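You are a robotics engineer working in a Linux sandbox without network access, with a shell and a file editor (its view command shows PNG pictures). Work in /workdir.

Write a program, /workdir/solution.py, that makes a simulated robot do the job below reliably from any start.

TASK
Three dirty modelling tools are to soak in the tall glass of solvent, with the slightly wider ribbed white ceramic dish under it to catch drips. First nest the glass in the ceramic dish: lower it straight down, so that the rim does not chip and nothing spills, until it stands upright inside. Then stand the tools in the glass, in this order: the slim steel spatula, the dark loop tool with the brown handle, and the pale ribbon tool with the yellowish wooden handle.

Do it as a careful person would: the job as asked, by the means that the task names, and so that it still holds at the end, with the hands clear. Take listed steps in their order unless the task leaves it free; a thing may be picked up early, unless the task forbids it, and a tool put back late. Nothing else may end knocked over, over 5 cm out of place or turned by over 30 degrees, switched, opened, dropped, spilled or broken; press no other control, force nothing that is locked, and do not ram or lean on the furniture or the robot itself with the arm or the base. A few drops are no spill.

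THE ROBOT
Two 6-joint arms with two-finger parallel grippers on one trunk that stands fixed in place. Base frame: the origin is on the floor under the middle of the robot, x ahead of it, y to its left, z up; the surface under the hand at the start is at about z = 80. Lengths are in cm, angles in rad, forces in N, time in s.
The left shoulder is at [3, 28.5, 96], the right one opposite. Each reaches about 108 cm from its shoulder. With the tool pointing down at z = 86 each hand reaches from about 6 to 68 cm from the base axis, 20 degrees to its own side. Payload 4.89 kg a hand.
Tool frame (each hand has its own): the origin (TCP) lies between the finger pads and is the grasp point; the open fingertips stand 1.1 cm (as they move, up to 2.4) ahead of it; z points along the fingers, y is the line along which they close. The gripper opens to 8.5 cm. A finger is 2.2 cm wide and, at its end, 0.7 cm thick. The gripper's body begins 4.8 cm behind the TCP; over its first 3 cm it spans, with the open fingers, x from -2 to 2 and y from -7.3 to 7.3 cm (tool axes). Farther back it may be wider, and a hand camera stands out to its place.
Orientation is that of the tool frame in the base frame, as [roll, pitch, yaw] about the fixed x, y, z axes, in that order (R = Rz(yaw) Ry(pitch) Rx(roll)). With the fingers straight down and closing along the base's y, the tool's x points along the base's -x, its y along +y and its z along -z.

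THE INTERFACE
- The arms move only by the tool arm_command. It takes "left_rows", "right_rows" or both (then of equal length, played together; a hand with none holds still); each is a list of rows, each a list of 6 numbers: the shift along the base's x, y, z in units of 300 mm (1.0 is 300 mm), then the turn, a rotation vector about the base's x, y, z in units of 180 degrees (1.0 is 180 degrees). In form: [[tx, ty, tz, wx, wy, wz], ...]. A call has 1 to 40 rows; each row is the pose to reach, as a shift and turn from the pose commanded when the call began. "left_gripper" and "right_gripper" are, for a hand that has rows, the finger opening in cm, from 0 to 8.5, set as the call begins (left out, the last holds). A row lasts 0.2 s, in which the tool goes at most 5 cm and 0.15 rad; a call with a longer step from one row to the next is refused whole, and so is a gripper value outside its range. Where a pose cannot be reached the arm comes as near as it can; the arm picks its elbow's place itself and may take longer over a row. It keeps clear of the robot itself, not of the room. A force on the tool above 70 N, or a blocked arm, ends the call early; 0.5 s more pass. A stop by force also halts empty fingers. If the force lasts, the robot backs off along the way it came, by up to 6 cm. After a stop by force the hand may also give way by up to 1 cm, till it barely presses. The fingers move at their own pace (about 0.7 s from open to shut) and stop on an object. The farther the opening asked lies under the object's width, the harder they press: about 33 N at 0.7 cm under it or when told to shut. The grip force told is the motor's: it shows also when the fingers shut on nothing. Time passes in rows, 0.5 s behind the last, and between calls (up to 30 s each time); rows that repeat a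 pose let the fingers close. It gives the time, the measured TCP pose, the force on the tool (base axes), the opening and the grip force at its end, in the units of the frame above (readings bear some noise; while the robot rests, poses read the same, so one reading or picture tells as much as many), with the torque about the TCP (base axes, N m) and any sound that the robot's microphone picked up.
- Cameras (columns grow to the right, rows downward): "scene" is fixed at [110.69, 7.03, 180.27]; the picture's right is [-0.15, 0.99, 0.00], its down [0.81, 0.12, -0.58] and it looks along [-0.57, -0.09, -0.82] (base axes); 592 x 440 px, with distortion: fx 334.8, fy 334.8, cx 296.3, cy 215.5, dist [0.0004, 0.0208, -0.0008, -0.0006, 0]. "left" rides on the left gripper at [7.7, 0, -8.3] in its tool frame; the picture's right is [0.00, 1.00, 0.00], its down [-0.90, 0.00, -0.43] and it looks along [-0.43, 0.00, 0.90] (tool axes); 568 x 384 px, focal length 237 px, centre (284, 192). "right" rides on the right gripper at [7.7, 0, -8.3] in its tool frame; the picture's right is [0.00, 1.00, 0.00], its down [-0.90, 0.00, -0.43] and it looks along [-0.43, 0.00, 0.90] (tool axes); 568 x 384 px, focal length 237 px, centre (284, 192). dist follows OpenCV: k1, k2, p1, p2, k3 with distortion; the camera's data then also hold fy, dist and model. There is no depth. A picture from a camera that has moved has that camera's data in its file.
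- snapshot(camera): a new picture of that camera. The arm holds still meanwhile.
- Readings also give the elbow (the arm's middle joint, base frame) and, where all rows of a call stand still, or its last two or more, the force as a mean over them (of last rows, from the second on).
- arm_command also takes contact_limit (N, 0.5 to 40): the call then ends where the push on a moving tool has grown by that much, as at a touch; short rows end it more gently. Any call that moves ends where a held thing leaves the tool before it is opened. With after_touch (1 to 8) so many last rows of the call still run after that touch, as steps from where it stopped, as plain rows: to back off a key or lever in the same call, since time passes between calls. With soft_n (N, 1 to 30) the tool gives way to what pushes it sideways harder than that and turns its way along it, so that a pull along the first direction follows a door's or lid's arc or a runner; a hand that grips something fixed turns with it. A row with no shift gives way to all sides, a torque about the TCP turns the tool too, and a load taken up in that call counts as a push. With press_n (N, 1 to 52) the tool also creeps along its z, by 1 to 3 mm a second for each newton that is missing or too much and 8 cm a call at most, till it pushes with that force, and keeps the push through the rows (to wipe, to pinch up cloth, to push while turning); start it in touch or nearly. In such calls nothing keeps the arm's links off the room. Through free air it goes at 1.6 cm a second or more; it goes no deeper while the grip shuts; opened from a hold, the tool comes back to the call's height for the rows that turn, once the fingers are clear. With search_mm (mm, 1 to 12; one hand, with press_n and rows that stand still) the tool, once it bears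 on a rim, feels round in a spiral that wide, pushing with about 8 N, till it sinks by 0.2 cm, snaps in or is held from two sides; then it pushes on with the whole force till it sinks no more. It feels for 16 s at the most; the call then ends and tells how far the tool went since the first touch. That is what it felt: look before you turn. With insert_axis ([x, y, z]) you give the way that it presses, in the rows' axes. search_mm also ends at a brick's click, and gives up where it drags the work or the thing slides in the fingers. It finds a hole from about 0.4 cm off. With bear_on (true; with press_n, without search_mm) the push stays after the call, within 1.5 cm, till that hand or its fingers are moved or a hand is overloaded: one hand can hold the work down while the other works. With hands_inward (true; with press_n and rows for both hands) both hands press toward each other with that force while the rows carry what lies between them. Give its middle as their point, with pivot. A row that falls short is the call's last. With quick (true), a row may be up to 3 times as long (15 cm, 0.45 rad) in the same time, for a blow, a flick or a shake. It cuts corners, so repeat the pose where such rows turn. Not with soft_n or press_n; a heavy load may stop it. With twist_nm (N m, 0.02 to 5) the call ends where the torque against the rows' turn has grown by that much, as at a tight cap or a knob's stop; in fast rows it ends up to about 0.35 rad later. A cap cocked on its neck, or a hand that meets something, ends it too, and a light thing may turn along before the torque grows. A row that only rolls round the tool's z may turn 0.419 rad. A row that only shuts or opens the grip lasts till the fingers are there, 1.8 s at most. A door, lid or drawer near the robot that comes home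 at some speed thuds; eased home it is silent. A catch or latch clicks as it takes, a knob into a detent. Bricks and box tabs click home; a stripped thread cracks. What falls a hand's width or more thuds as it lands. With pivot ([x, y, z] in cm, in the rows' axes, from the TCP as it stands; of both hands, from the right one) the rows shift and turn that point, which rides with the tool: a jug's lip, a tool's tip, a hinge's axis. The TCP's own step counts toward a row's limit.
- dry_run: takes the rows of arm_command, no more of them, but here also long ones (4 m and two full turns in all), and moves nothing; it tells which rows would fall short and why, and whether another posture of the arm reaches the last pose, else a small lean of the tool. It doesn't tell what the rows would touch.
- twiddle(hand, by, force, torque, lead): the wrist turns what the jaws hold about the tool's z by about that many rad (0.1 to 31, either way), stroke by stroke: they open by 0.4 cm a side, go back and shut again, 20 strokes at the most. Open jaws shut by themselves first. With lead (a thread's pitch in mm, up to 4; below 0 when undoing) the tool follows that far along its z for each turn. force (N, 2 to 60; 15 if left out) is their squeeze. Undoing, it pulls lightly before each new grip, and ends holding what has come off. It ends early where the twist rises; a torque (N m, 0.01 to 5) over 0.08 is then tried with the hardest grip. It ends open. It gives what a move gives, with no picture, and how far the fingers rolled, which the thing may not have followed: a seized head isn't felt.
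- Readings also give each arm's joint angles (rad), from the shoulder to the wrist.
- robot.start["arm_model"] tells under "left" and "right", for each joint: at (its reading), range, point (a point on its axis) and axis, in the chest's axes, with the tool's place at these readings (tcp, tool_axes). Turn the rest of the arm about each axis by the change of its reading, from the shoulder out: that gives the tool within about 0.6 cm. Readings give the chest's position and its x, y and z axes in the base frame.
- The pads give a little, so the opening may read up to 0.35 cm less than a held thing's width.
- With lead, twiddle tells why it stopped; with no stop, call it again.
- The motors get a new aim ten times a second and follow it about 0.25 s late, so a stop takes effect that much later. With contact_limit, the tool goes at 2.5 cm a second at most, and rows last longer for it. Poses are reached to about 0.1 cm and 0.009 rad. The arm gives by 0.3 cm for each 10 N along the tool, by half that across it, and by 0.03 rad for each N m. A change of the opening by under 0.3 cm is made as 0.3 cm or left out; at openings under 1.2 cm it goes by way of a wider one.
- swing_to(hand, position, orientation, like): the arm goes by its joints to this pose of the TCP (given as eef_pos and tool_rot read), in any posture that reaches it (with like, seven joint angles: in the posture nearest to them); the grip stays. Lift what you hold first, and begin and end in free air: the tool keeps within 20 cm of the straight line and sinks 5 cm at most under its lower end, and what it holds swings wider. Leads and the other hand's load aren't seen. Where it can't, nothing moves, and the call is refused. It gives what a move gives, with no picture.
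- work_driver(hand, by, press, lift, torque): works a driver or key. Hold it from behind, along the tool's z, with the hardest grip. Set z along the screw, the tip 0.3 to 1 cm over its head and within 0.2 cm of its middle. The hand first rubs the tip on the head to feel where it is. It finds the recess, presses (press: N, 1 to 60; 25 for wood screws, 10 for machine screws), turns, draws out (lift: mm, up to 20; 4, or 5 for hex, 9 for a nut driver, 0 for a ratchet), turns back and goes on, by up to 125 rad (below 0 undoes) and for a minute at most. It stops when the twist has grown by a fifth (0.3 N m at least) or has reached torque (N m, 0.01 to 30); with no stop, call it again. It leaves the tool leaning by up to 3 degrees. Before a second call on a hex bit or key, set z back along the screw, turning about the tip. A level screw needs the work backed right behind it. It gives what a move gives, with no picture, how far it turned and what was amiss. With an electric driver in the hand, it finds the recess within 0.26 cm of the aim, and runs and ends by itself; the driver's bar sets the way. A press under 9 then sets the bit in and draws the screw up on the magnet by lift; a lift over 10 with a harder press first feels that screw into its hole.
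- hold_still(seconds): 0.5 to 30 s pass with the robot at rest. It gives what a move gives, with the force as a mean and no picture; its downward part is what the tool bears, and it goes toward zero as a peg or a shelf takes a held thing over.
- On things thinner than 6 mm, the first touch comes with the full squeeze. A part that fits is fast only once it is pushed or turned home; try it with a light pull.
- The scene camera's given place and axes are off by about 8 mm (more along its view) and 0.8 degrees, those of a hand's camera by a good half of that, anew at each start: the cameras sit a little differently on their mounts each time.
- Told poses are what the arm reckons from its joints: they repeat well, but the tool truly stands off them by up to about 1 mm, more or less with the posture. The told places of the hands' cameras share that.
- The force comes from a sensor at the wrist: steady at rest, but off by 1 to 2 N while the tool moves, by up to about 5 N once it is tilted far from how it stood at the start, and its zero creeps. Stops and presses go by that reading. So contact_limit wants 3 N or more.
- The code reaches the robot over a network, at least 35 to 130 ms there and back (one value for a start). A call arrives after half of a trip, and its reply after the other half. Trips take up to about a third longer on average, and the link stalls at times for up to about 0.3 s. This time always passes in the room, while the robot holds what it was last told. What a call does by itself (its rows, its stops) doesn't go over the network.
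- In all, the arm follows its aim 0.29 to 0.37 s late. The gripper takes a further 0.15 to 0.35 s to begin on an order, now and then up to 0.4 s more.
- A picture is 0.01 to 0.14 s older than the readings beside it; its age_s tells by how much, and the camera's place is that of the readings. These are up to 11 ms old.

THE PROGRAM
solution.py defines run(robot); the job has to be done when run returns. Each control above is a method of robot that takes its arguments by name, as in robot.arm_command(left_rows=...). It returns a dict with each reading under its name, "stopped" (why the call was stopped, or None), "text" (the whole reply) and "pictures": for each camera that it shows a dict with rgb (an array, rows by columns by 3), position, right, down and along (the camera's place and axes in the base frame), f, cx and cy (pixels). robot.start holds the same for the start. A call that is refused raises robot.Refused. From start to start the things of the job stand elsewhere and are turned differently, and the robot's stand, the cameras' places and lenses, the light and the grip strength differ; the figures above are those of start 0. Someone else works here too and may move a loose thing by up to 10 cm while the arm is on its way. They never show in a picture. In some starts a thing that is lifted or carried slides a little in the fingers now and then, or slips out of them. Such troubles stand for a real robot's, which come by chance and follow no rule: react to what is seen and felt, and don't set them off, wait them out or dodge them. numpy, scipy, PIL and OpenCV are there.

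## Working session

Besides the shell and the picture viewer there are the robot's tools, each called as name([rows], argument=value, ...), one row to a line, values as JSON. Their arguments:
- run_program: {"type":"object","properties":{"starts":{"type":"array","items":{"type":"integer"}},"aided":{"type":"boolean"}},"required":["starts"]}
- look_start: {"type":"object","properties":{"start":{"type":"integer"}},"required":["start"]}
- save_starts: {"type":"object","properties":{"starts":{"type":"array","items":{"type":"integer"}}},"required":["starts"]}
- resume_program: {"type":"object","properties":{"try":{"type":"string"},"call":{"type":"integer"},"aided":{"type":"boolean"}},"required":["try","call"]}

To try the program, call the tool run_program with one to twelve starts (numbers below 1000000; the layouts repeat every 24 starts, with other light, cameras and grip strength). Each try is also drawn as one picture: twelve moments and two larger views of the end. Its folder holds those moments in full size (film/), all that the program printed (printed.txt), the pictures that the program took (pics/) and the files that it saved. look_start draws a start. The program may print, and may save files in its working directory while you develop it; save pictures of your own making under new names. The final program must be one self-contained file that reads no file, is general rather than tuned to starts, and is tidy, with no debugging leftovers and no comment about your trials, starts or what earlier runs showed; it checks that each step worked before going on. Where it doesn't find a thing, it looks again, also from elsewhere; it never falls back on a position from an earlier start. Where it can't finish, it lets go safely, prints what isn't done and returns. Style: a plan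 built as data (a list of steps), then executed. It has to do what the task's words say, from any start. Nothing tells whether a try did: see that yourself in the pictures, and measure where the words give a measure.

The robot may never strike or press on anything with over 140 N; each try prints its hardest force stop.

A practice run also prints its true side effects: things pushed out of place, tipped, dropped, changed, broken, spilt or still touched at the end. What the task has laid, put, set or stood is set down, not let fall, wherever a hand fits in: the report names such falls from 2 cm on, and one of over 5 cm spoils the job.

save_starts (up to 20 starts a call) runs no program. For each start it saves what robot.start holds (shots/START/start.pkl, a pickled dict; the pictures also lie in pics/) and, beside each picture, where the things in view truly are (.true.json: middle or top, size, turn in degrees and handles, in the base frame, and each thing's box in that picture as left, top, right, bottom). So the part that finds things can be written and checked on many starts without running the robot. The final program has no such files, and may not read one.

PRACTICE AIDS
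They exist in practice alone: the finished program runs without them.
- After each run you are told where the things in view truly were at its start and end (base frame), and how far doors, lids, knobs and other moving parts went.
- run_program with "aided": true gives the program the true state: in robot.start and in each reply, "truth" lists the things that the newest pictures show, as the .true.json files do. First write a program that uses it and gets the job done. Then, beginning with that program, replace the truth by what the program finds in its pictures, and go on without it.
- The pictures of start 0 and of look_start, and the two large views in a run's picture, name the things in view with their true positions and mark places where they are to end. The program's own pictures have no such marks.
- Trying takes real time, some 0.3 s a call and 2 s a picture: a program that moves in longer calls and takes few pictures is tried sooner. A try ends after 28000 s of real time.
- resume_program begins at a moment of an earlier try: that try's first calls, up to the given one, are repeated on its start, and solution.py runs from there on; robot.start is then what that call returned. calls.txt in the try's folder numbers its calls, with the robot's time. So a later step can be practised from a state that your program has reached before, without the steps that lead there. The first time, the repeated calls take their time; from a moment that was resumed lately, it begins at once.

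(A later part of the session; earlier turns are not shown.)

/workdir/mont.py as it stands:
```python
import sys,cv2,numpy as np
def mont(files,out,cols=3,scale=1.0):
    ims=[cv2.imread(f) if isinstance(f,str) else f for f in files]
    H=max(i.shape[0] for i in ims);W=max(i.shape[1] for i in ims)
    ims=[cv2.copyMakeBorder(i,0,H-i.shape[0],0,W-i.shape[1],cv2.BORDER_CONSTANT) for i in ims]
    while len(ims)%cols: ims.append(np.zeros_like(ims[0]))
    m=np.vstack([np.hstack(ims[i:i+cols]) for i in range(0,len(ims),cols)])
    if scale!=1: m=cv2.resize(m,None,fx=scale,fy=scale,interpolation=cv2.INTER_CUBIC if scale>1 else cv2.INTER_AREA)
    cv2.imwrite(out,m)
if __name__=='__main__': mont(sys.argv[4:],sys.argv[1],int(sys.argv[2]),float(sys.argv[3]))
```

```bash
cd /workdir && cat src/g_plan.py
```

```text
# ---------------------------------------------------------------- planning moves

ROUGH_HAND = np.array([[0, 0, -1, 4.5], [0, 4, -6, 4], [0, -4, -6, 4], [7, 0, -10, 3.5], [0, 0, -12, 5.0]])
LINK_MARGIN = 1.5         # kept between the arm's links and the room
ARM_GAP = 3.5             # kept between the two arms
EASING = 0.25             # the room to be gained for each cm on the way out of a tight place
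JOINT_TRAVEL = np.array([50.0, 50.0, 40.0, 20.0, 16.0, 8.0])      # cm that a turn of 1 rad is worth
CAMERA_AIM = aimed([-0.2, 0, 1], np.array([1.0, 0, 0]))           # the middle of the view past the fingers


def gaps(centres, radii, other_centres, other_radii):
    """The narrowest gap between a set of balls, in each of a batch of poses, and a set that stands still."""
    centres, other_centres = np.float32(centres), np.float32(other_centres)
    squares = -2 * centres @ other_centres.T
    squares += np.sum(centres ** 2, axis=-1)[..., None]
    squares += np.sum(other_centres ** 2, axis=-1)
    distances = np.sqrt(np.abs(squares, out=squares), out=squares)
    distances -= other_radii
    return (distances.min(axis=-1) - radii).min(axis=-1)


def travel(a, b):
    return np.linalg.norm((a - b) * JOINT_TRAVEL, axis=-1)


def strain(q):
    """A cost for a nearly straight wrist or a tightly folded elbow."""
    return 6 * np.maximum(0.65 - np.sin(q[..., 4]), 0) + 6 * np.maximum(q[..., 2] - 2.4, 0)


def through(poses, spacing=0.5):
    """Hand poses along straight ways through these poses."""
    legs = [straight(a, b, spacing) for a, b in zip(poses, poses[1:])]
    return np.vstack([leg[0] for leg in legs]), np.vstack([leg[1] for leg in legs])


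class Room:
    """What is known of the things round the robot, and the ways past them."""

    def __init__(self, body):
        self.body = body
        self.bench = None
        self.rims = {}            # vessel: the centre of its rim
        self.standing = {}        # tool: its rod in the glass, from the centre of the rim
        self.random = np.random.default_rng(0)

    def top_of(self, vessel):
        jutting = [rod.butt[2] + 0.3 for rod in self.standing.values() if vessel is GLASS]
        return self.rims[vessel][2] + max([0, *jutting])

    def distance(self, points, ignore=(), wary=False):
        distance = self.bench.distance(points, wary)
        for vessel, rim in self.rims.items():
            if vessel not in ignore:
                out = np.linalg.norm(points[..., :2] - rim[:2], axis=-1) - vessel.radius
                up = points[..., 2] - self.top_of(vessel)
                outside = np.hypot(np.maximum(out, 0), np.maximum(up, 0))
                distance = np.minimum(distance, outside + np.minimum(np.maximum(out, up), 0))
        return distance

    def rough_balls(self, hand, postures=None):
        """All the room an arm takes up in these postures, or as it stands."""
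        postures = self.body.joints(hand) if postures is None else postures
        centres, radii = self.body.arms[hand].balls(postures, ROUGH_HAND)
        return centres.reshape(-1, 3), np.tile(radii, len(centres))

    def slack(self, hand, q, on_hand, ignore=(), other_postures=None, wary=False):
        """The least room to spare in each posture, with the balls on_hand riding along."""
        arm = self.body.arms[hand]
        centres, radii = arm.balls(q, on_hand)
        radii[:-len(on_hand)] += LINK_MARGIN
        slack = (self.distance(centres, ignore, wary) - radii).min(axis=1)
        centres, radii = arm.balls(q, ROUGH_HAND)
        inner, outer = slice(len(arm.links[1]) + len(arm.links[2])), slice(-len(ROUGH_HAND), None)
        spans = np.linalg.norm(centres[:, outer, None] - centres[:, None, inner], axis=-1)
        own = (spans - radii[outer, None] - radii[inner]).min(axis=(1, 2)) - 1.0
        trunk = gaps(centres[:, len(arm.links[1]):], radii[len(arm.links[1]):], TRUNK[:, :3], TRUNK[:, 3])
        apart = gaps(centres, radii, *self.rough_balls(other(hand), other_postures)) - ARM_GAP
        return np.min([slack, own, trunk, apart], axis=0)

    def crowding(self, hand, q, other_postures):
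        """A cost for postures that leave the other arm little room to change its plans."""
        apart = gaps(*self.body.arms[hand].balls(q, ROUGH_HAND), *self.rough_balls(other(hand), other_postures))
        return 0.6 * np.maximum(ARM_GAP + 5 - apart, 0)

    def reach(self, hand, p, R, on_hand, ignore=(), other_postures=None):
        """The postures for a batch of hand poses and their slack, which is -inf out of reach."""
        q, reached = self.body.arms[hand].solve(p, R)
        return q, np.where(reached, self.slack(hand, q, on_hand, ignore, other_postures), -np.inf)

    def way_slack(self, hand, poses, on_hand, ignore=(), other_postures=None):
        """The least slack on the straight ways through these hand poses."""
        q, slack = self.reach(hand, *through(poses, 1.5), on_hand, ignore, other_postures)
        return slack.min() if np.abs(np.diff(q, axis=0)).max() < 0.3 else -np.inf

    def route(self, hand, goal, on_hand, low=None):
        """Dense hand poses along a clear way to the posture goal; it keeps the point low near the ground."""
        arm, start = self.body.arms[hand], self.body.joints(hand)

        def postures(bends, count):
            share = np.linspace(0, 1, count)[:, None]
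            q = start + share * (goal - start) + np.sin(np.pi * share * np.arange(1, 5)) @ bends
            return np.clip(q, np.minimum(arm.low, start), np.maximum(arm.high, start))

        def lack(q, wary):
            """How much room is missing along each way. Near a tight end, no more is asked for than there."""
            slack = self.slack(hand, q.reshape(-1, 6), on_hand, wary=wary).reshape(q.shape[:-1])
            p = arm.poses(q.reshape(-1, 6))[0].reshape(*q.shape[:-1], 3)
            asked = np.minimum(*(slack[..., end] + EASING * np.linalg.norm(p - p[..., end, :], axis=-1) - 0.3
                                 for end in ([0], [-1])))
            return np.maximum(np.minimum(asked, 0) - slack, 0)

        def costs(bends, wary):
            q = postures(bends, 36)
            missing = lack(q, wary)
            cost = travel(q[:, 1:], q[:, :-1]).sum(axis=1) + 30 * missing.sum(axis=1) + 200 * missing.max(axis=1)
            if low is not None:
                p, R = arm.poses(q.reshape(-1, 6))
                points = p + R @ low
                cost += 6 * (points[:, 2] - self.bench.height(points)).reshape(len(q), -1).mean(axis=1)
            return cost

        direct = postures(np.zeros((4, 6)), 200)
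        if low is None and lack(direct, True).max() < 0.3:
            return arm.poses(direct)
        for wary, reserve in (True, 0.0), (True, 0.7), (False, 0.0), (False, 0.6), (False, 1.2):
            mean = np.outer([1, 0, 0.25, 0], reserve * (arm.rest - (start + goal) / 2) * [0, 1, 1, 1, 1, 0])
            spread = np.outer([1.0, 0.5, 0.3, 0.2], [0.15, 0.15, 0.2, 0.25, 0.25, 0.3])
            best = mean
            for _ in range(16):
                bends = np.concatenate([best[None], mean + spread * self.random.standard_normal((70, 4, 6))])
                elite = bends[np.argsort(costs(bends, wary))[:10]]
                best, mean, spread = elite[0], elite.mean(axis=0), 0.6 * spread + 0.4 * elite.std(axis=0)
            way = postures(best, 200)
            if lack(way, False).max() < 0.3 and (not wary or lack(way, True).max() < 1.0):
                return arm.poses(way)
        raise Failed(f"found no clear way for the {hand} arm")

    def viewpoints(self, hand, points, distance, other_postures=None):
        """The postures that have all the points in clear view, and the direction from them to the camera in each."""
        azimuth, elevation, roll = (np.radians(a).ravel() for a in np.meshgrid(
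            np.arange(0, 360, 15), (20, 32, 45, 58, 71, 84), (0, 45, -45, 90, -90, 180)))
        directions = np.column_stack([np.cos(azimuth) * np.cos(elevation), np.sin(azimuth) * np.cos(elevation),
                                      np.sin(elevation)])
        R = aimed(-directions, UP) @ turn(np.outer(roll, UP)) @ CAMERA_AIM.T
        target = np.mean(points, axis=0)
        eyes = target + distance * directions
        q, slack = self.reach(hand, eyes - R @ CAMERA_AT, R, hand_balls(FULL_OPEN, 2.5), (), other_postures)
        right, down, ahead = np.moveaxis((points - eyes[:, None]) @ R @ CAMERA_AXES, -1, 0)
        lower_edge = np.where(np.abs(right) < 0.25 * ahead, 0.5, 0.12)
        framed = np.all((np.abs(right) < 1.1 * ahead) & (down > -0.76 * ahead) & (down < lower_edge * ahead), axis=1)
        sight = target + directions[:, None] * np.linspace(9, distance, 8)[:, None]
        unhidden = gaps(sight, np.zeros(8), *self.rough_balls(other(hand), other_postures)) > 0
        usable = (slack > 0) & framed & unhidden & self.bench.in_sight(eyes[:, None], points).all(axis=1)
        return q[usable], directions[usable]


# ---------------------------------------------------------------- planning the glass's way into the dish

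GLASS_HOLDS = ((70, 7.0), (62, 10.0), (45, 11.8), (0, 11.2))     # the hand's lean, its height over the foot
CARRY_HEIGHT = 1.2
OVER_DISH = DISH.height + 2.9
HIGHEST_HOLD = GLASS.height - 2.2


@dataclass
class GlassPlan:
    """One hand's way of holding the glass: how far over its foot, and its orientation at the pick and at the dish."""
    hand: str
    height: float
    pick: np.ndarray
    place: np.ndarray

    def resembles(self, plan):
        return ((self.hand, self.height) == (plan.hand, plan.height)
                and max(np.linalg.norm(self.pick - plan.pick), np.linalg.norm(self.place - plan.place)) < 0.5)

    def at(self, centre, R, foot=0.0):
        """The hand pose that holds the glass round centre, with its foot so far over the table."""
        return np.r_[centre[:2], TABLE_Z + foot + self.height], R

    def rim(self, p):
        """The centre of the glass's rim while the hand holds it at p."""
        return p + UP * (GLASS.height - self.height)

    def clear_of(self, centre, R, foot=0.0):
        """The pose from which the open hand slides round the glass."""
        level = R[:, 2] * [1, 1, 0]
        back = -unit(level) * 7.5 + UP if np.linalg.norm(level) > 0.5 else UP * 8.0
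        return self.at(centre, R, foot)[0] + back, R

    def beside(self, glass, dish, foot):
        """The pose that holds the glass next to the dish, on the side that it comes from."""
        touching = GLASS.radius + DISH.radius
        gap = np.clip(np.linalg.norm((glass - dish)[:2]), touching + 0.5, touching + 1.6)
        return self.at(dish[:2] + gap * unit((glass - dish)[:2]), self.place, foot)

    def way(self, glass, dish):
        """The hand's poses at the glass and on the way from there, and those at the dish."""
        return ([self.clear_of(glass, self.pick), self.at(glass, self.pick), self.beside(glass, dish, CARRY_HEIGHT)],
                [self.beside(glass, dish, OVER_DISH), self.at(dish, self.place, OVER_DISH),
                 self.at(dish, self.place, DISH.floor), self.clear_of(dish, self.place, DISH.floor)])


def repeats(pose, missed, near):
    """How many of the hand poses that came to nothing are so near to this one."""
    return sum(np.linalg.norm(p - pose[0]) + 2 * np.linalg.norm(R - pose[1]) < near for p, R in missed)


def glass_plans(room, parked, missed):
    """Ways to take the glass by its wall and carry it into the dish: the best first, and no two alike."""
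    glass, dish = room.rims[GLASS], room.rims[DISH]
    azimuths = np.radians(np.arange(0, 360, 15))
    on_hand = hand_balls(FULL_OPEN, 0.8)
    options = []
    for hand, (rank, (lean, height)) in itertools.product(HANDS, enumerate(GLASS_HOLDS)):
        plans = [GlassPlan(hand, height, R, R) for R in (leaning(a, np.radians(lean)) for a in azimuths)]

        def costs(centre, foot):
            poses = [pose for plan in plans for pose in (plan.at(centre, plan.pick, foot),
                                                         plan.clear_of(centre, plan.pick, foot))]
            q, slack = room.reach(hand, *map(np.array, zip(*poses)), on_hand, [GLASS], parked[other(hand)])
            each = np.where(slack > 0, strain(q) - 0.5 * np.minimum(slack, 2), np.inf)
            return each.reshape(-1, 2).max(axis=1), q[::2]

        (at_glass, q_glass), (at_dish, q_dish) = costs(glass, 0.0), costs(dish, DISH.floor)
        at_glass += travel(q_glass, parked[hand]) / 40
        at_glass += [2 * repeats(plan.at(glass, plan.pick), missed, 2.5) for plan in plans]
        for i, j in itertools.product(np.flatnonzero(at_glass < np.inf), np.flatnonzero(at_dish < np.inf)):
            swing = np.linalg.norm(rotvec(plans[i].pick.T @ plans[j].pick))
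            cost = 5 * rank + 1.5 * swing + at_glass[i] + at_dish[j] + travel(q_glass[i], q_dish[j]) / 40
            options.append((cost, replace(plans[i], place=plans[j].pick)))
    considered = []
    for _, plan in sorted(options, key=lambda option: option[0]):
        if len(considered) < 150 and not any(plan.resembles(earlier) for earlier in considered):
            considered.append(plan)
            way = sum(plan.way(glass, dish), [])
            if room.way_slack(plan.hand, way, on_hand, [GLASS], parked[other(plan.hand)]) > 0:
                yield plan


# ---------------------------------------------------------------- planning a tool's way into the glass

PAD_CORNER = np.array([-PAD_HALF, 0.0, TIP_Z])       # what touches down first when the hand leans
TOOL_OPENING = 2.7
ROLLING_TWIST = 20        # a pinch that is twisted by so many degrees rolls an oval handle onto its edge
LOW_CARRY = 4.0
TABLE_EDGE = 21.0
BARE_TABLE = (29.0, -33.0), (52.0, 37.0)


@dataclass(frozen=True)
class Grasp:
    """A pinch on a lying tool, with the hand leaning along it so that the tool points ahead."""
    hand: str
    rod: Rod
    grip: float
    lean: float
    twist: float

    @property
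    def makeshift(self):
        """Whether it only serves to lay the tool where it can be taken properly."""
        tool = self.rod.tool
        return self.grip not in tool.grips or abs(self.twist) > 0.5 or np.degrees(self.lean) < tool.lean - 15

    @property
    def opening(self):
        return TOOL_OPENING + 3 * abs(np.sin(self.twist))

    @property
    def pose(self):
        R = leaning(np.arctan2(self.rod.axis[1], self.rod.axis[0]) + self.twist, self.lean)
        return self.rod.at(self.grip) - UP * self.rod.tool.parts[0].radius - R @ PAD_CORNER, R

    @property
    def approach(self):
        """The poses on the way in: standing off, hovering, just over the grip."""
        p, R = self.pose
        back = -R[:, 2] * [1, 1, 0]
        return [(p + back * 7.0 + UP * 6.0, R), (p + back * 0.8 + UP * 2.6, R), (p + UP * 1.0, R)]

    @property
    def aligned(self):
        """The tool once the closing fingers have swung it into line with them."""
        return self.rod.swung(self.grip, self.twist)

    def hemmed_in(self, room):
        """Whether that swing would bring the tool up against something."""
        line = self.aligned.balls()[:, :3]
        line[:, 2] = np.maximum(line[:, 2], TABLE_Z + 0.4) + 0.2
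        return self.twist != 0 and room.distance(line).min() < 0.2

    def fits(self, room, parked):
        on_hand = padded(gripper_balls(self.opening), 0.3)
        return room.way_slack(self.hand, self.approach, on_hand, (), parked[other(self.hand)]) > 0

    def again(self, room, parked):
        """A further pinch on the same spot that may give a firmer grip, if there is room for one."""
        if self.makeshift or not self.rod.on_table:
            return None
        twist = np.copysign(np.radians(ROLLING_TWIST), self.twist) * self.rod.tool.oval
        options = [replace(self, rod=self.aligned, twist=way * twist) for way in (-1, 1)]
        return next((grasp for grasp in options if grasp.fits(room, parked) and not grasp.hemmed_in(room)), None)

    def lift(self, p, R):
        """The poses on the way out with the tool, from where the hand has closed."""
        far, near, over = (spot - self.pose[0] for spot, _ in self.approach)
        return [(p + offset, R) for offset in (0, over, near, (near + far) / 2)]

    def held(self, p, R):
        """The rod in the frame of the hand that has closed at this pose, drawn midway between the fingers."""
        held = self.rod.seen_from(p, R)
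        axis = unit(held.axis * [1, 0, 1])
        return replace(held, butt=held.at(self.grip) * [1, 0, 1] - self.grip * axis, axis=axis)


def grasp_options(rod, hand, makeshift):
    """Grasps of one kind, each with its cost."""
    tool, best_twist = rod.tool, 0
    if makeshift:
        choices = (np.arange(1.2, tool.handle - 0.5, 1.5), (0, 20, 40, 60),
                   (0, 25, -25, 50, -50, 180, 155, -155, 130, -130))
    elif tool.oval and rod.on_table:
        choices, best_twist = (tool.grips, (60, 53, 45, 40), (0, ROLLING_TWIST, -ROLLING_TWIST)), ROLLING_TWIST
    else:
        choices = tool.grips, (66, 60, 53, 45, 35), (0, 14, -14, 28, -28)
    for grip, lean, twist, end in itertools.product(*choices, (rod, rod.reversed())[:1 + tool.two_ended]):
        cost = 14 * abs(np.sin(np.radians(abs(twist) - best_twist)))
        if makeshift:
            cost += 12 + abs(grip - tool.handle / 2) / 3
        else:
            cost += 1.5 * tool.grips.index(grip) + abs(lean - tool.lean) / 8
        yield cost, Grasp(hand, end, grip, np.radians(lean), np.radians(twist))


def plan_grasp(room, rod, parked, missed):
    """The best grasp that the room allows, by a hand that can go on to the glass, unlike those that missed."""
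    ranked = []
    for hand, makeshift in itertools.product(HANDS, (False, True)):
        costs, grasps = zip(*grasp_options(rod, hand, makeshift))
        if not makeshift:
            try:
                plan_insertion(room, hand, grasps[0].held(*grasps[0].pose), parked[other(hand)])
            except Failed:
                costs = np.add(costs, 12)
        for opening in {grasp.opening for grasp in grasps}:
            alike = [(cost, grasp) for cost, grasp in zip(costs, grasps) if grasp.opening == opening]
            p, R = map(np.array, zip(*(pose for _, grasp in alike for pose in grasp.approach)))
            q, slack = room.reach(hand, p, R, padded(gripper_balls(opening), 0.3), (), parked[other(hand)])
            pads = room.distance(p[:, None] + finger_balls(opening)[:, :3] @ R.transpose(0, 2, 1)).min(axis=1)
            for (cost, grasp), spare, gap, first in zip(alike, slack.reshape(-1, 3).min(axis=1), pads[2::3], q[::3]):
                cost += 15 * max(0.5 - gap, 0) - 1.5 * min(spare, 1.2) + travel(first, parked[hand]) / 100
                cost += 3 * repeats(grasp.pose, missed, 1.2) + 8 * grasp.hemmed_in(room)
                ranked += [(cost, grasp)] * bool(spare > 0)
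    for _, grasp in sorted(ranked, key=lambda option: option[0]):
        if grasp.fits(room, parked):
            return grasp
    raise Failed(f"found no way to grip the {rod.tool.name} where it lies")


def holding(held, directions, wrist_sides):
    """Hand orientations that point a held tool in these directions, with the wrist toward these sides."""
    return aimed(directions, wrist_sides) @ aimed(held.axis, np.array([1.0, 0, -1.0])).T


def plan_laying(room, hand, held, parked, onward=None):
    """The pose, if any, that holds a tool just over the bare table: on the way to a posture, or for either hand."""
    spots = level_grid(*BARE_TABLE, 3.0, TABLE_Z + held.tool.parts[0].radius).reshape(-1, 1, 3)
    spots, axes = (part.reshape(-1, 3) for part in np.broadcast_arrays(spots, SPOKES[::2]))
    line = spots[:, None] + np.linspace(-0.5, 0.5, 7)[:, None] * held.tool.length * axes[:, None]
    around = line[:, :, None] + 4.0 * SPOKES[::6]
    free = ((room.bench.height(around) < TABLE_Z + 0.3) & (around[..., 0] > TABLE_EDGE + 4)).all(axis=(1, 2))
    free &= room.distance(line + UP * 4).min(axis=1) > 3.7
    costs = np.where(free, np.linalg.norm((spots - room.rims[GLASS])[:, :2], axis=1) / 8, np.inf)
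    near = np.argsort(costs)[:700]
    spots, axes, costs, R = spots[near], axes[near], costs[near], holding(held, axes[near], UP)
    p, on_hand = spots - R @ held.middle, padded(gripper_balls(TOOL_OPENING), 0.3)
    q, slack = room.reach(hand, p + UP * LOW_CARRY, R, hand_balls(TOOL_OPENING, 2.5), (), parked[other(hand)])
    costs += strain(q) + travel(q, room.body.joints(hand)) / 40 + np.where(slack > 0, 0, np.inf)
    if onward is not None:
        costs += travel(q, onward) / 25
    else:
        tool = held.tool
        rods = [Rod(tool, spot - axis * tool.length / 2, axis) for spot, axis in zip(spots, axes)]
        for twist in np.radians([-ROLLING_TWIST, ROLLING_TWIST]):
            retakes = [Grasp(hand, rod, tool.grips[0], np.radians(tool.lean), twist) for rod in rods]
            poses = tuple(map(np.array, zip(*(grasp.approach[2] for grasp in retakes))))
            costs += sum(3 * (room.reach(h, *poses, on_hand, (), parked[other(h)])[1] < 0.5) for h in HANDS)
            costs += [5 * grasp.hemmed_in(room) for grasp in retakes]
    for i in np.argsort(costs)[:min(40, np.isfinite(costs).sum())]:
        if room.way_slack(hand, [(p[i] + UP * 6, R[i]), (p[i] + UP, R[i])], on_hand, (), parked[other(hand)]) > 0:
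            return p[i] + UP * LOW_CARRY, R[i]
    return None


@dataclass(frozen=True)
class Insertion:
    """A straight way down into the glass: at p the tool's tip is on its floor, and the hand may sink to p + least."""
    p: np.ndarray
    R: np.ndarray
    least: float
    hover: float

    def pose(self, rise):
        return self.p + UP * rise, self.R


def plan_insertion(room, hand, held, other_postures=None, blocked=()):
    """Where to lower a held tool so that it reaches the floor by the wall, past the tools that stand there."""
    rim = room.rims[GLASS]
    floor = rim[2] - GLASS.height + GLASS.floor
    opening = held.tool.release
    fingers = hand_balls(opening)
    fingers, tool = fingers[fingers[:, 2] > -8], held.balls()
    balls, on_tool = np.vstack([fingers, tool]), np.arange(len(fingers) + len(tool)) >= len(fingers)
    margins = np.r_[np.full(len(fingers), 0.2), np.linspace(0.15, 0.55, len(tool))]
    entering = np.abs(balls[:, 1]) < opening / 2 + 1.5
    standing = [ball + [*rim, 0] for rod in room.standing.values() for ball in rod.balls(30)]
    grip = (PAD_CORNER - held.butt) @ held.axis
    azimuths = np.radians(np.arange(0, 360, 15))
    upright = holding(held, -UP, np.array([heading(a) for a in azimuths]))

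    def judge(x):
        """x: where the grip is over the glass, and how far the tool leans toward x and y."""
        R = turn(np.cross(UP, np.pad(x[..., 2:], ((0, 0), (0, 0), (0, 1)))).reshape(-1, 3)).reshape(*x.shape[:2], 3, 3)
        R = R @ upright[:, None]
        p = np.concatenate([rim[:2] + x[..., :2] - (R @ held.at(grip))[..., :2],
                            floor - (R @ held.tip)[..., 2:]], axis=-1)
        centres = p[..., None, :] + balls[:, :3] @ np.swapaxes(R, -1, -2)
        out = np.linalg.norm(centres[..., :2] - rim[:2], axis=-1)
        from_wall = np.maximum(GLASS_BORE - out, np.where(on_tool, 0, np.maximum(out - GLASS.radius, 0)))
        overlap = (balls[:, 3] + margins) ** 2 - from_wall ** 2
        least = np.where(overlap > 0, rim[2] + np.sqrt(np.abs(overlap)) - centres[..., 2], -1.5).max(axis=-1)
        centres[..., 2] += np.maximum(least, 0)[..., None]
        passing = np.full(least.shape, np.inf)
        for *spot, radius in standing:
            offsets = np.maximum(centres[..., entering, :] - spot, [-np.inf, -np.inf, 0])
            passing = np.minimum(passing, (np.linalg.norm(offsets, axis=-1) - balls[entering, 3]).min(axis=-1) - radius)
        upper = on_tool & (centres[..., 2] < rim[2] + 0.5) & (centres[..., 2] > floor + 7)
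        to_lean = np.where(upper, GLASS_BORE - out - balls[:, 3], 3.0).min(axis=-1)
        lean = np.linalg.norm(x[..., 2:], axis=-1)
        outward = np.sum(unit(x[..., :2] + 1e-6) * x[..., 2:], axis=-1)
        cost = (2.5 * np.maximum(least, 0) + 0.8 * np.maximum(least, -0.8) + 4 * np.maximum(0.7 - passing, 0)
                + 0.8 * to_lean + 6 * np.abs(lean - 0.13) + 6 * (lean - outward))
        for tip in blocked:
            cost += 4 * np.maximum(1.5 - np.linalg.norm(centres[..., -1, :2] - tip[:2], axis=-1), 0)
        return cost, p, R, least

    best = np.zeros((len(azimuths), 1, 4))
    for spread in 0.7 ** np.arange(9):
        x = best + spread * np.array([1.2, 1.2, 0.15, 0.15]) * room.random.standard_normal((len(azimuths), 70, 4))
        x = np.concatenate([best, x], axis=1)
        best = np.take_along_axis(x, judge(x)[0].argmin(axis=1)[:, None, None], axis=1)
    costs, p, R, least = (value[:, 0] for value in judge(best))
    hover = room.top_of(GLASS) + 3.0 - floor
    on_hand = hand_balls(opening, 1.5)
    q, slack = room.reach(hand, p + UP * hover, R, on_hand, list(room.rims), other_postures)
    costs = costs + travel(q, room.body.joints(hand)) / 35
    for i in np.argsort(costs):
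        plan = Insertion(p[i], R[i], least[i], hover)
        way = [plan.pose(hover), plan.pose(max(least[i], 0))]
        if slack[i] > 0 and least[i] < 4.5 and room.way_slack(hand, way, on_hand, list(room.rims), other_postures) > 0:
            return plan
    raise Failed(f"found no way to lower the {held.tool.name} into the glass")
```

```bash
cd /workdir && cat src/c_cam.py src/d_ring.py src/e_map.py
```

```text
# ---------------------------------------------------------------- the hand cameras

CAMERA_AT = np.array([7.7, 0.0, -8.3])       # in the tool frame
CAMERA_AXES = unit([[0, 1, 0], [-0.9026, 0, -0.4305], [-0.4305, 0, 0.9026]]).T
BENCH_COLOUR = np.array([150.0, 105.0, 55.0])


class Camera:
    """What the survey learns of a hand's camera: how it sits (turn, then shift) and its colour cast."""

    def __init__(self):
        self.mount = np.zeros(6)
        self.cast = np.ones(3)


class Picture:
    """A hand camera's picture, with a mask (free) of where the robot is not in the way."""

    def __init__(self, camera, data, robot_balls):
        self.camera, self.mount = camera, camera.mount
        self.rgb = np.uint8(data["rgb"])[..., :3]
        self.told_axes = np.column_stack([data["right"], data["down"], data["along"]])
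        self.told_position = np.array(data["position"], float)
        self.f, self.centre = data["f"], np.array([data["cx"], data["cy"]]) - 0.5
        self.robot_balls = robot_balls
        self.free = self.clear_of(robot_balls, 0.3 if self.mount.any() else 0.9)

    @property
    def axes(self):
        return self.told_axes @ turn(self.mount[:3])

    @property
    def position(self):
        return self.told_position + self.told_axes @ self.mount[3:]

    @property
    def grey(self):
        return self.rgb @ np.float32([0.3, 0.5, 0.2])

    @property
    @functools.lru_cache(maxsize=7)
    def tones(self):
        """Lightness (as a logarithm), redness and yellowness of each pixel."""
        red, green, blue = np.moveaxis(self.rgb / self.camera.cast, -1, 0)
        total = red + green + blue + 15
        return np.float32(np.stack([np.log(total), (red - green) / total, (green - blue) / total], axis=-1))

    def rays(self, pixels):
        local = (np.asarray(pixels, float) - self.centre) / self.f
        return unit(np.concatenate([local, np.ones_like(local[..., :1])], axis=-1)) @ self.axes.T

    def project(self, points):
        local = (points - self.position) @ self.axes
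        return self.centre + self.f * local[..., :2] / np.maximum(local[..., 2:], 1e-3)

    def on_level(self, pixels, z):
        """Where the pixels' rays meet the height z."""
        rays = self.rays(pixels)
        reach = (z - self.position[2]) / np.minimum(rays[..., 2], -1e-3)
        return self.position + rays * reach[..., None]

    def clear_of(self, balls, margin):
        """A mask of the pixels that show none of these balls."""
        height, width, _ = self.rgb.shape
        rays = self.rays(np.stack(np.meshgrid(np.arange(0.5, width, 2), np.arange(0.5, height, 2)), axis=-1))
        offsets, radii = balls[:, :3] - self.position, balls[:, 3] + margin
        gaps = np.linalg.norm(offsets, axis=1)
        ahead = offsets @ self.axes[:, 2] > radii
        hit = np.float32(rays) @ np.float32(offsets[ahead].T) > np.sqrt(gaps[ahead] ** 2 - radii[ahead] ** 2)
        return cv2.resize((~hit.any(axis=-1)).astype(np.uint8), (width, height), interpolation=cv2.INTER_NEAREST)

    def sample(self, image, points):
        """The image's values at these places in the room, and where the picture does show them."""
        pixels = self.project(points).reshape(-1, 2)
        rows = np.resize(pixels, (len(pixels) // 1024 + 1, 1024, 2)).astype(np.float32)
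        values = cv2.remap(image, rows, None, cv2.INTER_LINEAR, borderMode=cv2.BORDER_REPLICATE)
        seen = cv2.remap(self.free, rows, None, cv2.INTER_NEAREST)
        shape = points.shape[:-1]
        return (values.reshape(-1, *image.shape[2:])[:len(pixels)].reshape(shape + image.shape[2:]),
                seen.ravel()[:len(pixels)].reshape(shape) > 0)


def crossing(a, pixels_a, b, pixels_b):
    """Where the rays of two pictures pass each other, and by how many pixels they miss."""
    u, v, base = a.rays(pixels_a), b.rays(pixels_b), b.position - a.position
    normal = np.cross(u, v)
    square = np.sum(normal ** 2, axis=1) + 1e-9
    s, t = (np.sum(np.cross(base, ray) * normal, axis=1) / square for ray in (v, u))
    points = (a.position + s[:, None] * u + b.position + t[:, None] * v) / 2
    return points, a.f * (normal @ base) / np.sqrt(square) / np.maximum((s + t) / 2, 1.0)


def calibrate(pictures, cameras):
    """Refine both cameras' mounts so that rays to the same marks meet, and the table is flat."""
    sift = cv2.SIFT_create(1500, contrastThreshold=0.012, enable_precise_upscale=True)
    marks = [sift.detectAndCompute(np.uint8(255 * (p.grey / 255) ** 0.7), cv2.erode(p.free, np.ones((9, 9))))
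             for p in pictures]
    pairs = []
    for (a, (keys_a, traits_a)), (b, (keys_b, traits_b)) in itertools.combinations(zip(pictures, marks), 2):
        if not 6 < np.linalg.norm(a.position - b.position) < 50 or min(len(keys_a), len(keys_b)) < 20:
            continue
        matches = [m for m, n in cv2.BFMatcher().knnMatch(traits_a, traits_b, k=2) if m.distance < 0.75 * n.distance]
        if len(matches) < 15:
            continue
        in_a = np.array([keys_a[m.queryIdx].pt for m in matches])
        in_b = np.array([keys_b[m.trainIdx].pt for m in matches])
        points, miss = crossing(a, in_a, b, in_b)
        good = (np.abs(miss) < 9) & (points[:, 2] > TABLE_Z - 4) & (points[:, 2] < TABLE_Z + 32)
        pairs.append((a, in_a[good], b, in_b[good]))
    if sum(len(pair[1]) for pair in pairs) < 200:
        raise Failed("the survey pictures share too few marks to calibrate the cameras")

    def errors(x, on_table):
        for camera, values in zip(cameras, x.reshape(2, 6)):
            camera.mount[:] = values * np.repeat([0.01, 0.5], 3)
        points, miss = (np.concatenate(part) for part in zip(*(crossing(*pair) for pair in pairs)))
        return np.r_[miss, 1.5 * (points[on_table, 2] - TABLE_Z), 0.5 * x], points

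    x, on_table = np.zeros(12), []
    for tolerance in (2.0, 0.6, 0.4):
        x = optimize.least_squares(lambda v: errors(v, on_table)[0], x, loss="cauchy", f_scale=tolerance,
                                   max_nfev=15).x
        on_table = np.abs(errors(x, on_table)[1][:, 2] - TABLE_Z) < 0.7
    for picture in pictures:
        picture.free = picture.clear_of(picture.robot_balls, 0.3)


def balance_colours(pictures, cameras):
    """Take each camera's colour cast from how it shows the bare table in front of the robot."""
    table = level_grid((25, -40), (50, 40), 1.0, TABLE_Z)
    for camera in cameras:
        samples = [p.sample(p.rgb, table) for p in pictures if p.camera is camera]
        colours = np.float32(np.vstack([values[seen] for values, seen in samples]))
        cast = np.median(colours / (colours.sum(axis=1, keepdims=True) + 1), axis=0) / BENCH_COLOUR
        camera.cast = cast / cast.mean()


# ---------------------------------------------------------------- finding the glass and the dish

@dataclass(frozen=True)
class Vessel:
    """A round vessel, known by its rim: a dark (-1) or bright (+1) line in one colour channel."""
    name: str
    height: float
    radius: float
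    rim_radius: float
    rim_flank: float
    channel: int
    polarity: int
    backdrop: float       # the rim shows only against ground that is lighter (or darker) than this
    floor: float


GLASS = Vessel("glass", 14.9, 3.2, 3.11, 0.32, 0, -1, 35, 1.3)
DISH = Vessel("dish", 4.6, 4.5, 4.28, 0.45, 2, 1, 240, 0.8)
GLASS_BORE = 2.85
RIM_SEEN = 0.5
SPOKES = np.array([heading(a) for a in np.linspace(0, 2 * np.pi, 48, endpoint=False)])


def rim_strength(inside, on, outside):
    return np.tanh(np.clip(on - np.maximum(inside, outside), -0.05, None) / 0.2)


def rim_image(picture, vessel):
    return vessel.polarity * np.log(np.float32(picture.rgb[..., vessel.channel]) + 15)


def rim_score(picture, vessel, centres):
    """How well the picture shows a rim round each centre (0 to 1), and how much of it is in view."""
    points = np.asarray(centres)[..., None, :] + vessel.rim_radius * SPOKES
    flanks = vessel.rim_flank * unit(np.cross(np.cross(UP, SPOKES), points - picture.position))
    values, seen = picture.sample(rim_image(picture, vessel), np.array([points - flanks, points, points + flanks]))
    seen = seen.all(axis=0) & (np.maximum(values[0], values[2]) < vessel.polarity * np.log(vessel.backdrop + 15))
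    strength = rim_strength(*values) * seen
    return strength.sum(axis=-1) / np.maximum(seen.sum(axis=-1), len(SPOKES) / 2), seen.mean(axis=-1)


def rim_map(picture, vessel, grid, cell):
    """rim_score for a whole level grid at once."""
    values, seen = picture.sample(rim_image(picture, vessel), grid)
    values[~seen] = np.nan
    total, count = np.zeros((2, *values.shape), np.float32)
    for spoke in SPOKES[::2]:
        strength = rim_strength(*(
            cv2.warpAffine(values, np.float32([[1, 0, -r * spoke[1] / cell], [0, 1, -r * spoke[0] / cell]]),
                           values.shape[::-1], borderValue=np.nan)
            for r in vessel.rim_radius + vessel.rim_flank * np.array([-1, 0, 1])))
        total += np.nan_to_num(strength)
        count += np.isfinite(strength)
    return total / np.maximum(count, 20)


def fit_rim(pictures, vessel, near, free_height=False):
    """The rim's centre that suits these pictures best, and its score."""
    def score(centres):
        marks = np.array([rim_score(p, vessel, centres) for p in pictures])
        return (marks[:, 0] * marks[:, 1]).sum(axis=0) / np.maximum(marks[:, 1].sum(axis=0), 0.5)

    centre = climb(score, near, (0.15, 0.15, 0.25 * free_height))
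    return centre, float(score(centre))


def find_rim(pictures, vessel, z, near=(38.0, -8.0), reach=(26.0, 52.0)):
    """The centre of the vessel's rim at height z, or None if these pictures do not show it."""
    cell, margin = 0.15, np.add(reach, vessel.radius + 1)
    grid = level_grid(near[:2] - margin, near[:2] + margin, cell, z)
    maps = [np.float16(cv2.dilate(rim_map(p, vessel, grid, cell), np.ones((3, 3)))) for p in pictures]
    votes = np.array([np.sort(np.float32(rows), axis=0)[-3:].mean(axis=0) for rows in zip(*maps)])
    peak = np.unravel_index(np.argmax(cv2.GaussianBlur(votes, (0, 0), 1.0)), votes.shape)
    around = tuple(slice(max(index - 1, 0), index + 2) for index in peak)
    showing = [p for p, m in zip(pictures, maps) if m[around].max() > 0.7 * RIM_SEEN]
    if not showing:
        return None
    centres, scores = zip(*(fit_rim([picture], vessel, grid[peak]) for picture in showing))
    return np.average(centres, axis=0, weights=scores) if np.mean(scores) > RIM_SEEN else None


# ---------------------------------------------------------------- the shape of the bench

SWEEP = np.arange(TABLE_Z - 1.5, TABLE_Z + 34, 0.5)


def sweep(picture, partners):
    """Surface points for every other pixel (NaN where unsure), from the height at which pictures agree."""
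    def texture(p):
        image = np.log(cv2.GaussianBlur(p.grey, (0, 0), 0.9) + 10)
        return np.where(p.free > 0, image, np.nan).astype(np.float32)

    def mean(image):
        return cv2.sepFilter2D(image, -1, window, window)

    def lens(p):
        return np.array([[p.f, 0, p.centre[0]], [0, p.f, p.centre[1]], [0, 0, 1]]) @ p.axes.T

    def agreement(partner, image, z):
        plane = np.eye(3) + np.outer(picture.position - partner.position, UP) / (z - picture.position[2])
        warped = cv2.warpPerspective(image, lens(partner) @ plane @ to_rays, own.shape[::-1],
                                     flags=cv2.INTER_LINEAR | cv2.WARP_INVERSE_MAP, borderValue=np.nan)
        centre = mean(warped)
        spread = mean(warped * warped) - centre ** 2
        return np.nan_to_num((mean(warped * own) - centre * own_mean) / np.sqrt((spread + 5e-5) * (own_spread + 5e-5)))

    window = np.float32([1, 2, 3, 3, 3, 2, 1]) / 15
    own, textures = texture(picture)[::2, ::2], [(partner, texture(partner)) for partner in partners]
    own_mean = mean(own)
    own_spread = mean(own * own) - own_mean ** 2
    to_rays = np.linalg.inv(lens(picture)) @ np.diag([2, 2, 1])
    score = np.array([np.sort([agreement(*pair, z) for pair in textures], axis=0)[-2:].mean(axis=0) for z in SWEEP])
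    best = np.clip(score.argmax(axis=0), 1, len(SWEEP) - 2)
    below, peak, above = (np.take_along_axis(score, best[None] + k, 0)[0] for k in (-1, 0, 1))
    z = SWEEP[best] + 0.25 * np.clip((above - below) / np.maximum(2 * peak - above - below, 1e-4), -1, 1)
    rival = np.max(score, axis=0, initial=-1, where=[np.abs(level - z) > 2.5 for level in SWEEP])
    pixels = 2.0 * np.stack(np.meshgrid(np.arange(own.shape[1]), np.arange(own.shape[0])), axis=-1)
    points = picture.on_level(pixels, z)
    points[(peak < 0.6) | (1 - peak > 0.7 * (1 - rival)) | (picture.rays(pixels)[..., 2] > -0.45)] = np.nan
    return np.float32(points)


def surface_points(pictures):
    """The points on which the sweeps of several pictures agree."""
    def partners(p):
        rest = [o for o in pictures if np.linalg.norm(o.position - p.position) > 4]
        return sorted(rest, key=lambda o: np.linalg.norm(o.position - p.position))[:4]

    sweeps = [sweep(p, partners(p)) for p in pictures]
    cloud = []
    for points in sweeps:
        points = points[np.isfinite(points[..., 2])]
        votes = np.zeros(len(points))
        for witness, theirs in zip(pictures, sweeps):
            column, row = np.round(np.clip(witness.project(points) / 2, -1, 999)).astype(int).T
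            inside = (column >= 0) & (row >= 0) & (column < theirs.shape[1]) & (row < theirs.shape[0])
            behind = np.full(len(points), np.nan)
            behind[inside] = points[inside, 2] - theirs[row[inside], column[inside], 2]
            votes += (np.abs(behind) < 0.7) - 0.5 * (behind > 2.5)
        cloud.append(points[votes >= 2])
    return np.vstack(cloud)


class Bench:
    """What things can lie on (a height map) and how far each place is from anything solid."""

    LOW, HIGH, CELL = np.array([12.0, -75.0, 78.0]), np.array([120.0, 80.0, 122.0]), 0.5
    BERTH = 3.0           # how much more room a wary move leaves to things that stand up
    GRAIN = 0.01          # distances are kept as whole multiples of this

    def __init__(self, cloud):
        counts = np.zeros(np.int32((self.HIGH - self.LOW) / self.CELL), np.uint16)
        inside = np.all((cloud > self.LOW) & (cloud < self.HIGH), axis=1)
        np.add.at(counts, tuple(np.int32((cloud[inside] - self.LOW) / self.CELL).T), 1)
        self.heights = self.LOW[2] + self.CELL * (np.arange(counts.shape[2]) + 0.5)
        self.ground, seen = self.lowest_layer(counts)
        self.extent = ndimage.binary_fill_holes(cv2.morphologyEx(np.uint8(seen), cv2.MORPH_CLOSE, np.ones((25, 25))))
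        counts *= self.above(1.8)
        tall = self.clumped(counts)
        solid = ndimage.maximum_filter1d(tall, 4, axis=2, origin=-2) | self.props(tall)
        to_ground, to_things = self.clearance(self.above(0)), self.clearance(~solid)
        self.free = [np.minimum(to_ground, to_things - round(berth / self.GRAIN)) for berth in (0, self.BERTH)]

    def above(self, height):
        """The cells that are more than so high over the ground."""
        return self.heights > self.ground[..., None] + height

    @staticmethod
    def clumped(counts):
        """The cells whose points belong to a clump that is too big to be noise."""
        clumps, _ = ndimage.label(ndimage.correlate(counts, np.ones((3, 3, 3))) > 2, np.ones((3, 3, 3)))
        kept = np.logical_and(clumps, counts)
        kept[kept] = (np.bincount(clumps[kept], counts[kept]) > 250)[clumps[kept]]
        return kept

    def clearance(self, free):
        """How far each cell is from the nearest one that is not free, found layer by layer and then upward."""
        squares, rises = np.empty(free.shape, np.int16), np.arange(-40, 41)[None]
        for layer in range(free.shape[2]):
            level = cv2.distanceTransform(np.uint8(free[..., layer]), cv2.DIST_L2, cv2.DIST_MASK_PRECISE)
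            squares[..., layer] = np.round(level.clip(0, 40) ** 2)
        for slab in squares:
            nearest = ndimage.grey_erosion(slab, structure=-rises ** 2, mode="nearest")
            slab[:] = np.round(self.CELL / self.GRAIN * np.sqrt(nearest))
        return squares

    def props(self, tall):
        """Room for legs too thin to be seen, under and round whatever seems to hover near the ground."""
        hovering = tall & self.above(4) & ~self.above(13)
        under = np.logical_or.accumulate(hovering[..., ::-1], axis=2)[..., ::-1]
        disc = cv2.getStructuringElement(cv2.MORPH_ELLIPSE, (7, 7))
        return ndimage.binary_dilation(under, disc[..., None]) & ~self.above(9)

    def lowest_layer(self, counts):
        """The median height of the low points round each cell; gaps take after their neighbours."""
        low = np.cumsum(ndimage.uniform_filter(np.float32(counts[..., self.heights < TABLE_Z + 10]), (3, 3, 1)), axis=2)
        median = self.heights[0] + self.CELL * (np.clip(
            (low[..., -1:] / 2 - low[..., :-1]) / (np.diff(low, axis=2) + 1e-6), 0, 1).sum(axis=2) + 0.5)
        seen = ndimage.binary_opening(low[..., -1] > 0.8, np.ones((3, 3)))
        nearest = ndimage.distance_transform_edt(~seen, return_distances=False, return_indices=True)
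        ground = ndimage.median_filter(median[tuple(nearest)], 7)
        return np.float32(np.where(ground < TABLE_Z + 0.6, TABLE_Z, ground)), seen

    def cells(self, points):
        return np.moveaxis((points - self.LOW[:points.shape[-1]]) / self.CELL - 0.5, -1, 0)

    def height(self, points):
        points = np.asarray(points)
        return ndimage.map_coordinates(self.ground, self.cells(points[..., :2].reshape(-1, 2)),
                                       order=1, mode="nearest").reshape(points.shape[:-1])

    def covers(self, points):
        return ndimage.map_coordinates(self.extent, self.cells(points[..., :2]), order=0)

    def distance(self, points, wary=False):
        inside = np.clip(points, self.LOW, self.HIGH)
        grains = ndimage.map_coordinates(self.free[wary], self.cells(inside), float, order=1, mode="nearest")
        return self.GRAIN * grains - self.CELL / 2 + np.maximum(points[..., 2] - self.HIGH[2], 0)

    def in_sight(self, eye, points):
        """Whether nothing solid stands between the eye and each point."""
        toward = unit(eye - points)
        return np.all([self.distance(points + toward * reach) > 0.6 for reach in np.arange(3.0, 30.0, 2.0)], axis=0)
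```

```bash
cd /workdir && ls runs/035_start1014 runs/035_start1014/film; ls runs/035_start1014/pics | tr '\n' ' '; tail -30 runs/035_start1014/calls.txt
```

```text
runs/035_start1014:
calls.txt
film
film.png
pics
printed.txt
solution.py

runs/035_start1014/film:
00_0s.png
01_21s.png
02_41s.png
03_59s.png
04_107s.png
05_132s.png
06_156s.png
07_188s.png
08_226s.png
09_274s.png
10_327s.png
11_368s.png
000_left.json 000_left.png 000_right.json 000_right.png 000_scene.json 000_scene.png 004_right.json 004_right.png 006_right.json 006_right.png 008_right.json 008_right.png 011_right.json 011_right.png 013_right.json 013_right.png 015_right.json 015_right.png 017_right.json 017_right.png 020_right.json 020_right.png 022_right.json 022_right.png 024_right.json 024_right.png 027_right.json 027_right.png 029_right.json 029_right.png 031_right.json 031_right.png 035_left.json 035_left.png 037_left.json 037_left.png 040_left.json 040_left.png 042_left.json 042_left.png 045_left.json 045_left.png 047_left.json 047_left.png 049_left.json 049_left.png 052_left.json 052_left.png 054_left.json 054_left.png 056_left.json 056_left.png 058_left.json 058_left.png 061_left.json 061_left.png 063_left.json 063_left.png 065_left.json 065_left.png 068_left.json 068_left.png 070_left.json 070_left.png 072_left.json 072_left.png 077_right.json 077_right.png 079_right.json 079_right.png 085_left.json 085_left.png 087_left.json 087_left.png 089_left.json 089_left.png 095_left.json 095_left.png 098_left.json 098_left.png 099_right.json 099_right.png 102_left.json 102_left.png 114_right.json 114_right.png 116_right.json 116_right.png 120_left.json 120_left.png 124_right.json 124_right.png 126_right.json 126_right.png 128_right.json 128_right.png 131_right.json 131_right.png 133_right.json 133_right.png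 138_left.json 138_left.png 140_left.json 140_left.png 144_right.json 144_right.png 146_right.json 146_right.png 148_right.json 148_right.png 151_right.json 151_right.png 153_right.json 153_right.png 155_right.json 155_right.png 159_right.json 159_right.png 162_left.json 162_left.png 166_right.json 166_right.png 168_right.json 168_right.png 170_right.json 170_right.png 173_right.json 173_right.png 176_left.json 176_left.png 180_right.json 180_right.png 182_right.json 182_right.png 184_right.json 184_right.png 187_right.json 187_right.png 190_right.json 190_right.png 193_left.json 193_left.png 197_right.json 197_right.png 199_right.json 199_right.png 201_right.json 201_right.png 206_left.json 206_left.png 146 294.9 s arm_command
147 299.0 s arm_command
148 299.0 s snapshot
149 303.6 s arm_command
150 307.5 s arm_command
151 307.5 s snapshot
152 311.1 s arm_command
153 311.2 s snapshot
154 314.9 s arm_command
155 315.0 s snapshot
156 321.6 s arm_command
157 322.8 s arm_command
158 322.9 s snapshot
159 327.2 s arm_command
160 327.3 s snapshot
161 333.0 s arm_command
162 337.2 s arm_command
163 337.2 s snapshot
164 341.9 s arm_command
165 345.7 s arm_command
166 345.8 s snapshot
167 349.4 s arm_command
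168 349.4 s snapshot
169 353.2 s arm_command
170 353.3 s snapshot
171 359.3 s arm_command
172 360.4 s arm_command
173 364.2 s arm_command
174 364.3 s snapshot
175 368.4 s arm_command
```

```bash
cd /workdir && R=runs/035_start1014/pics; python mont.py v/a.png 3 1.0 $R/077_right.png $R/079_right.png $R/085_left.png $R/087_left.png $R/089_left.png $R/095_left.png $R/098_left.png $R/099_right.png $R/102_left.png $R/114_right.png $R/116_right.png $R/120_left.png
```

```text
(no output)
```

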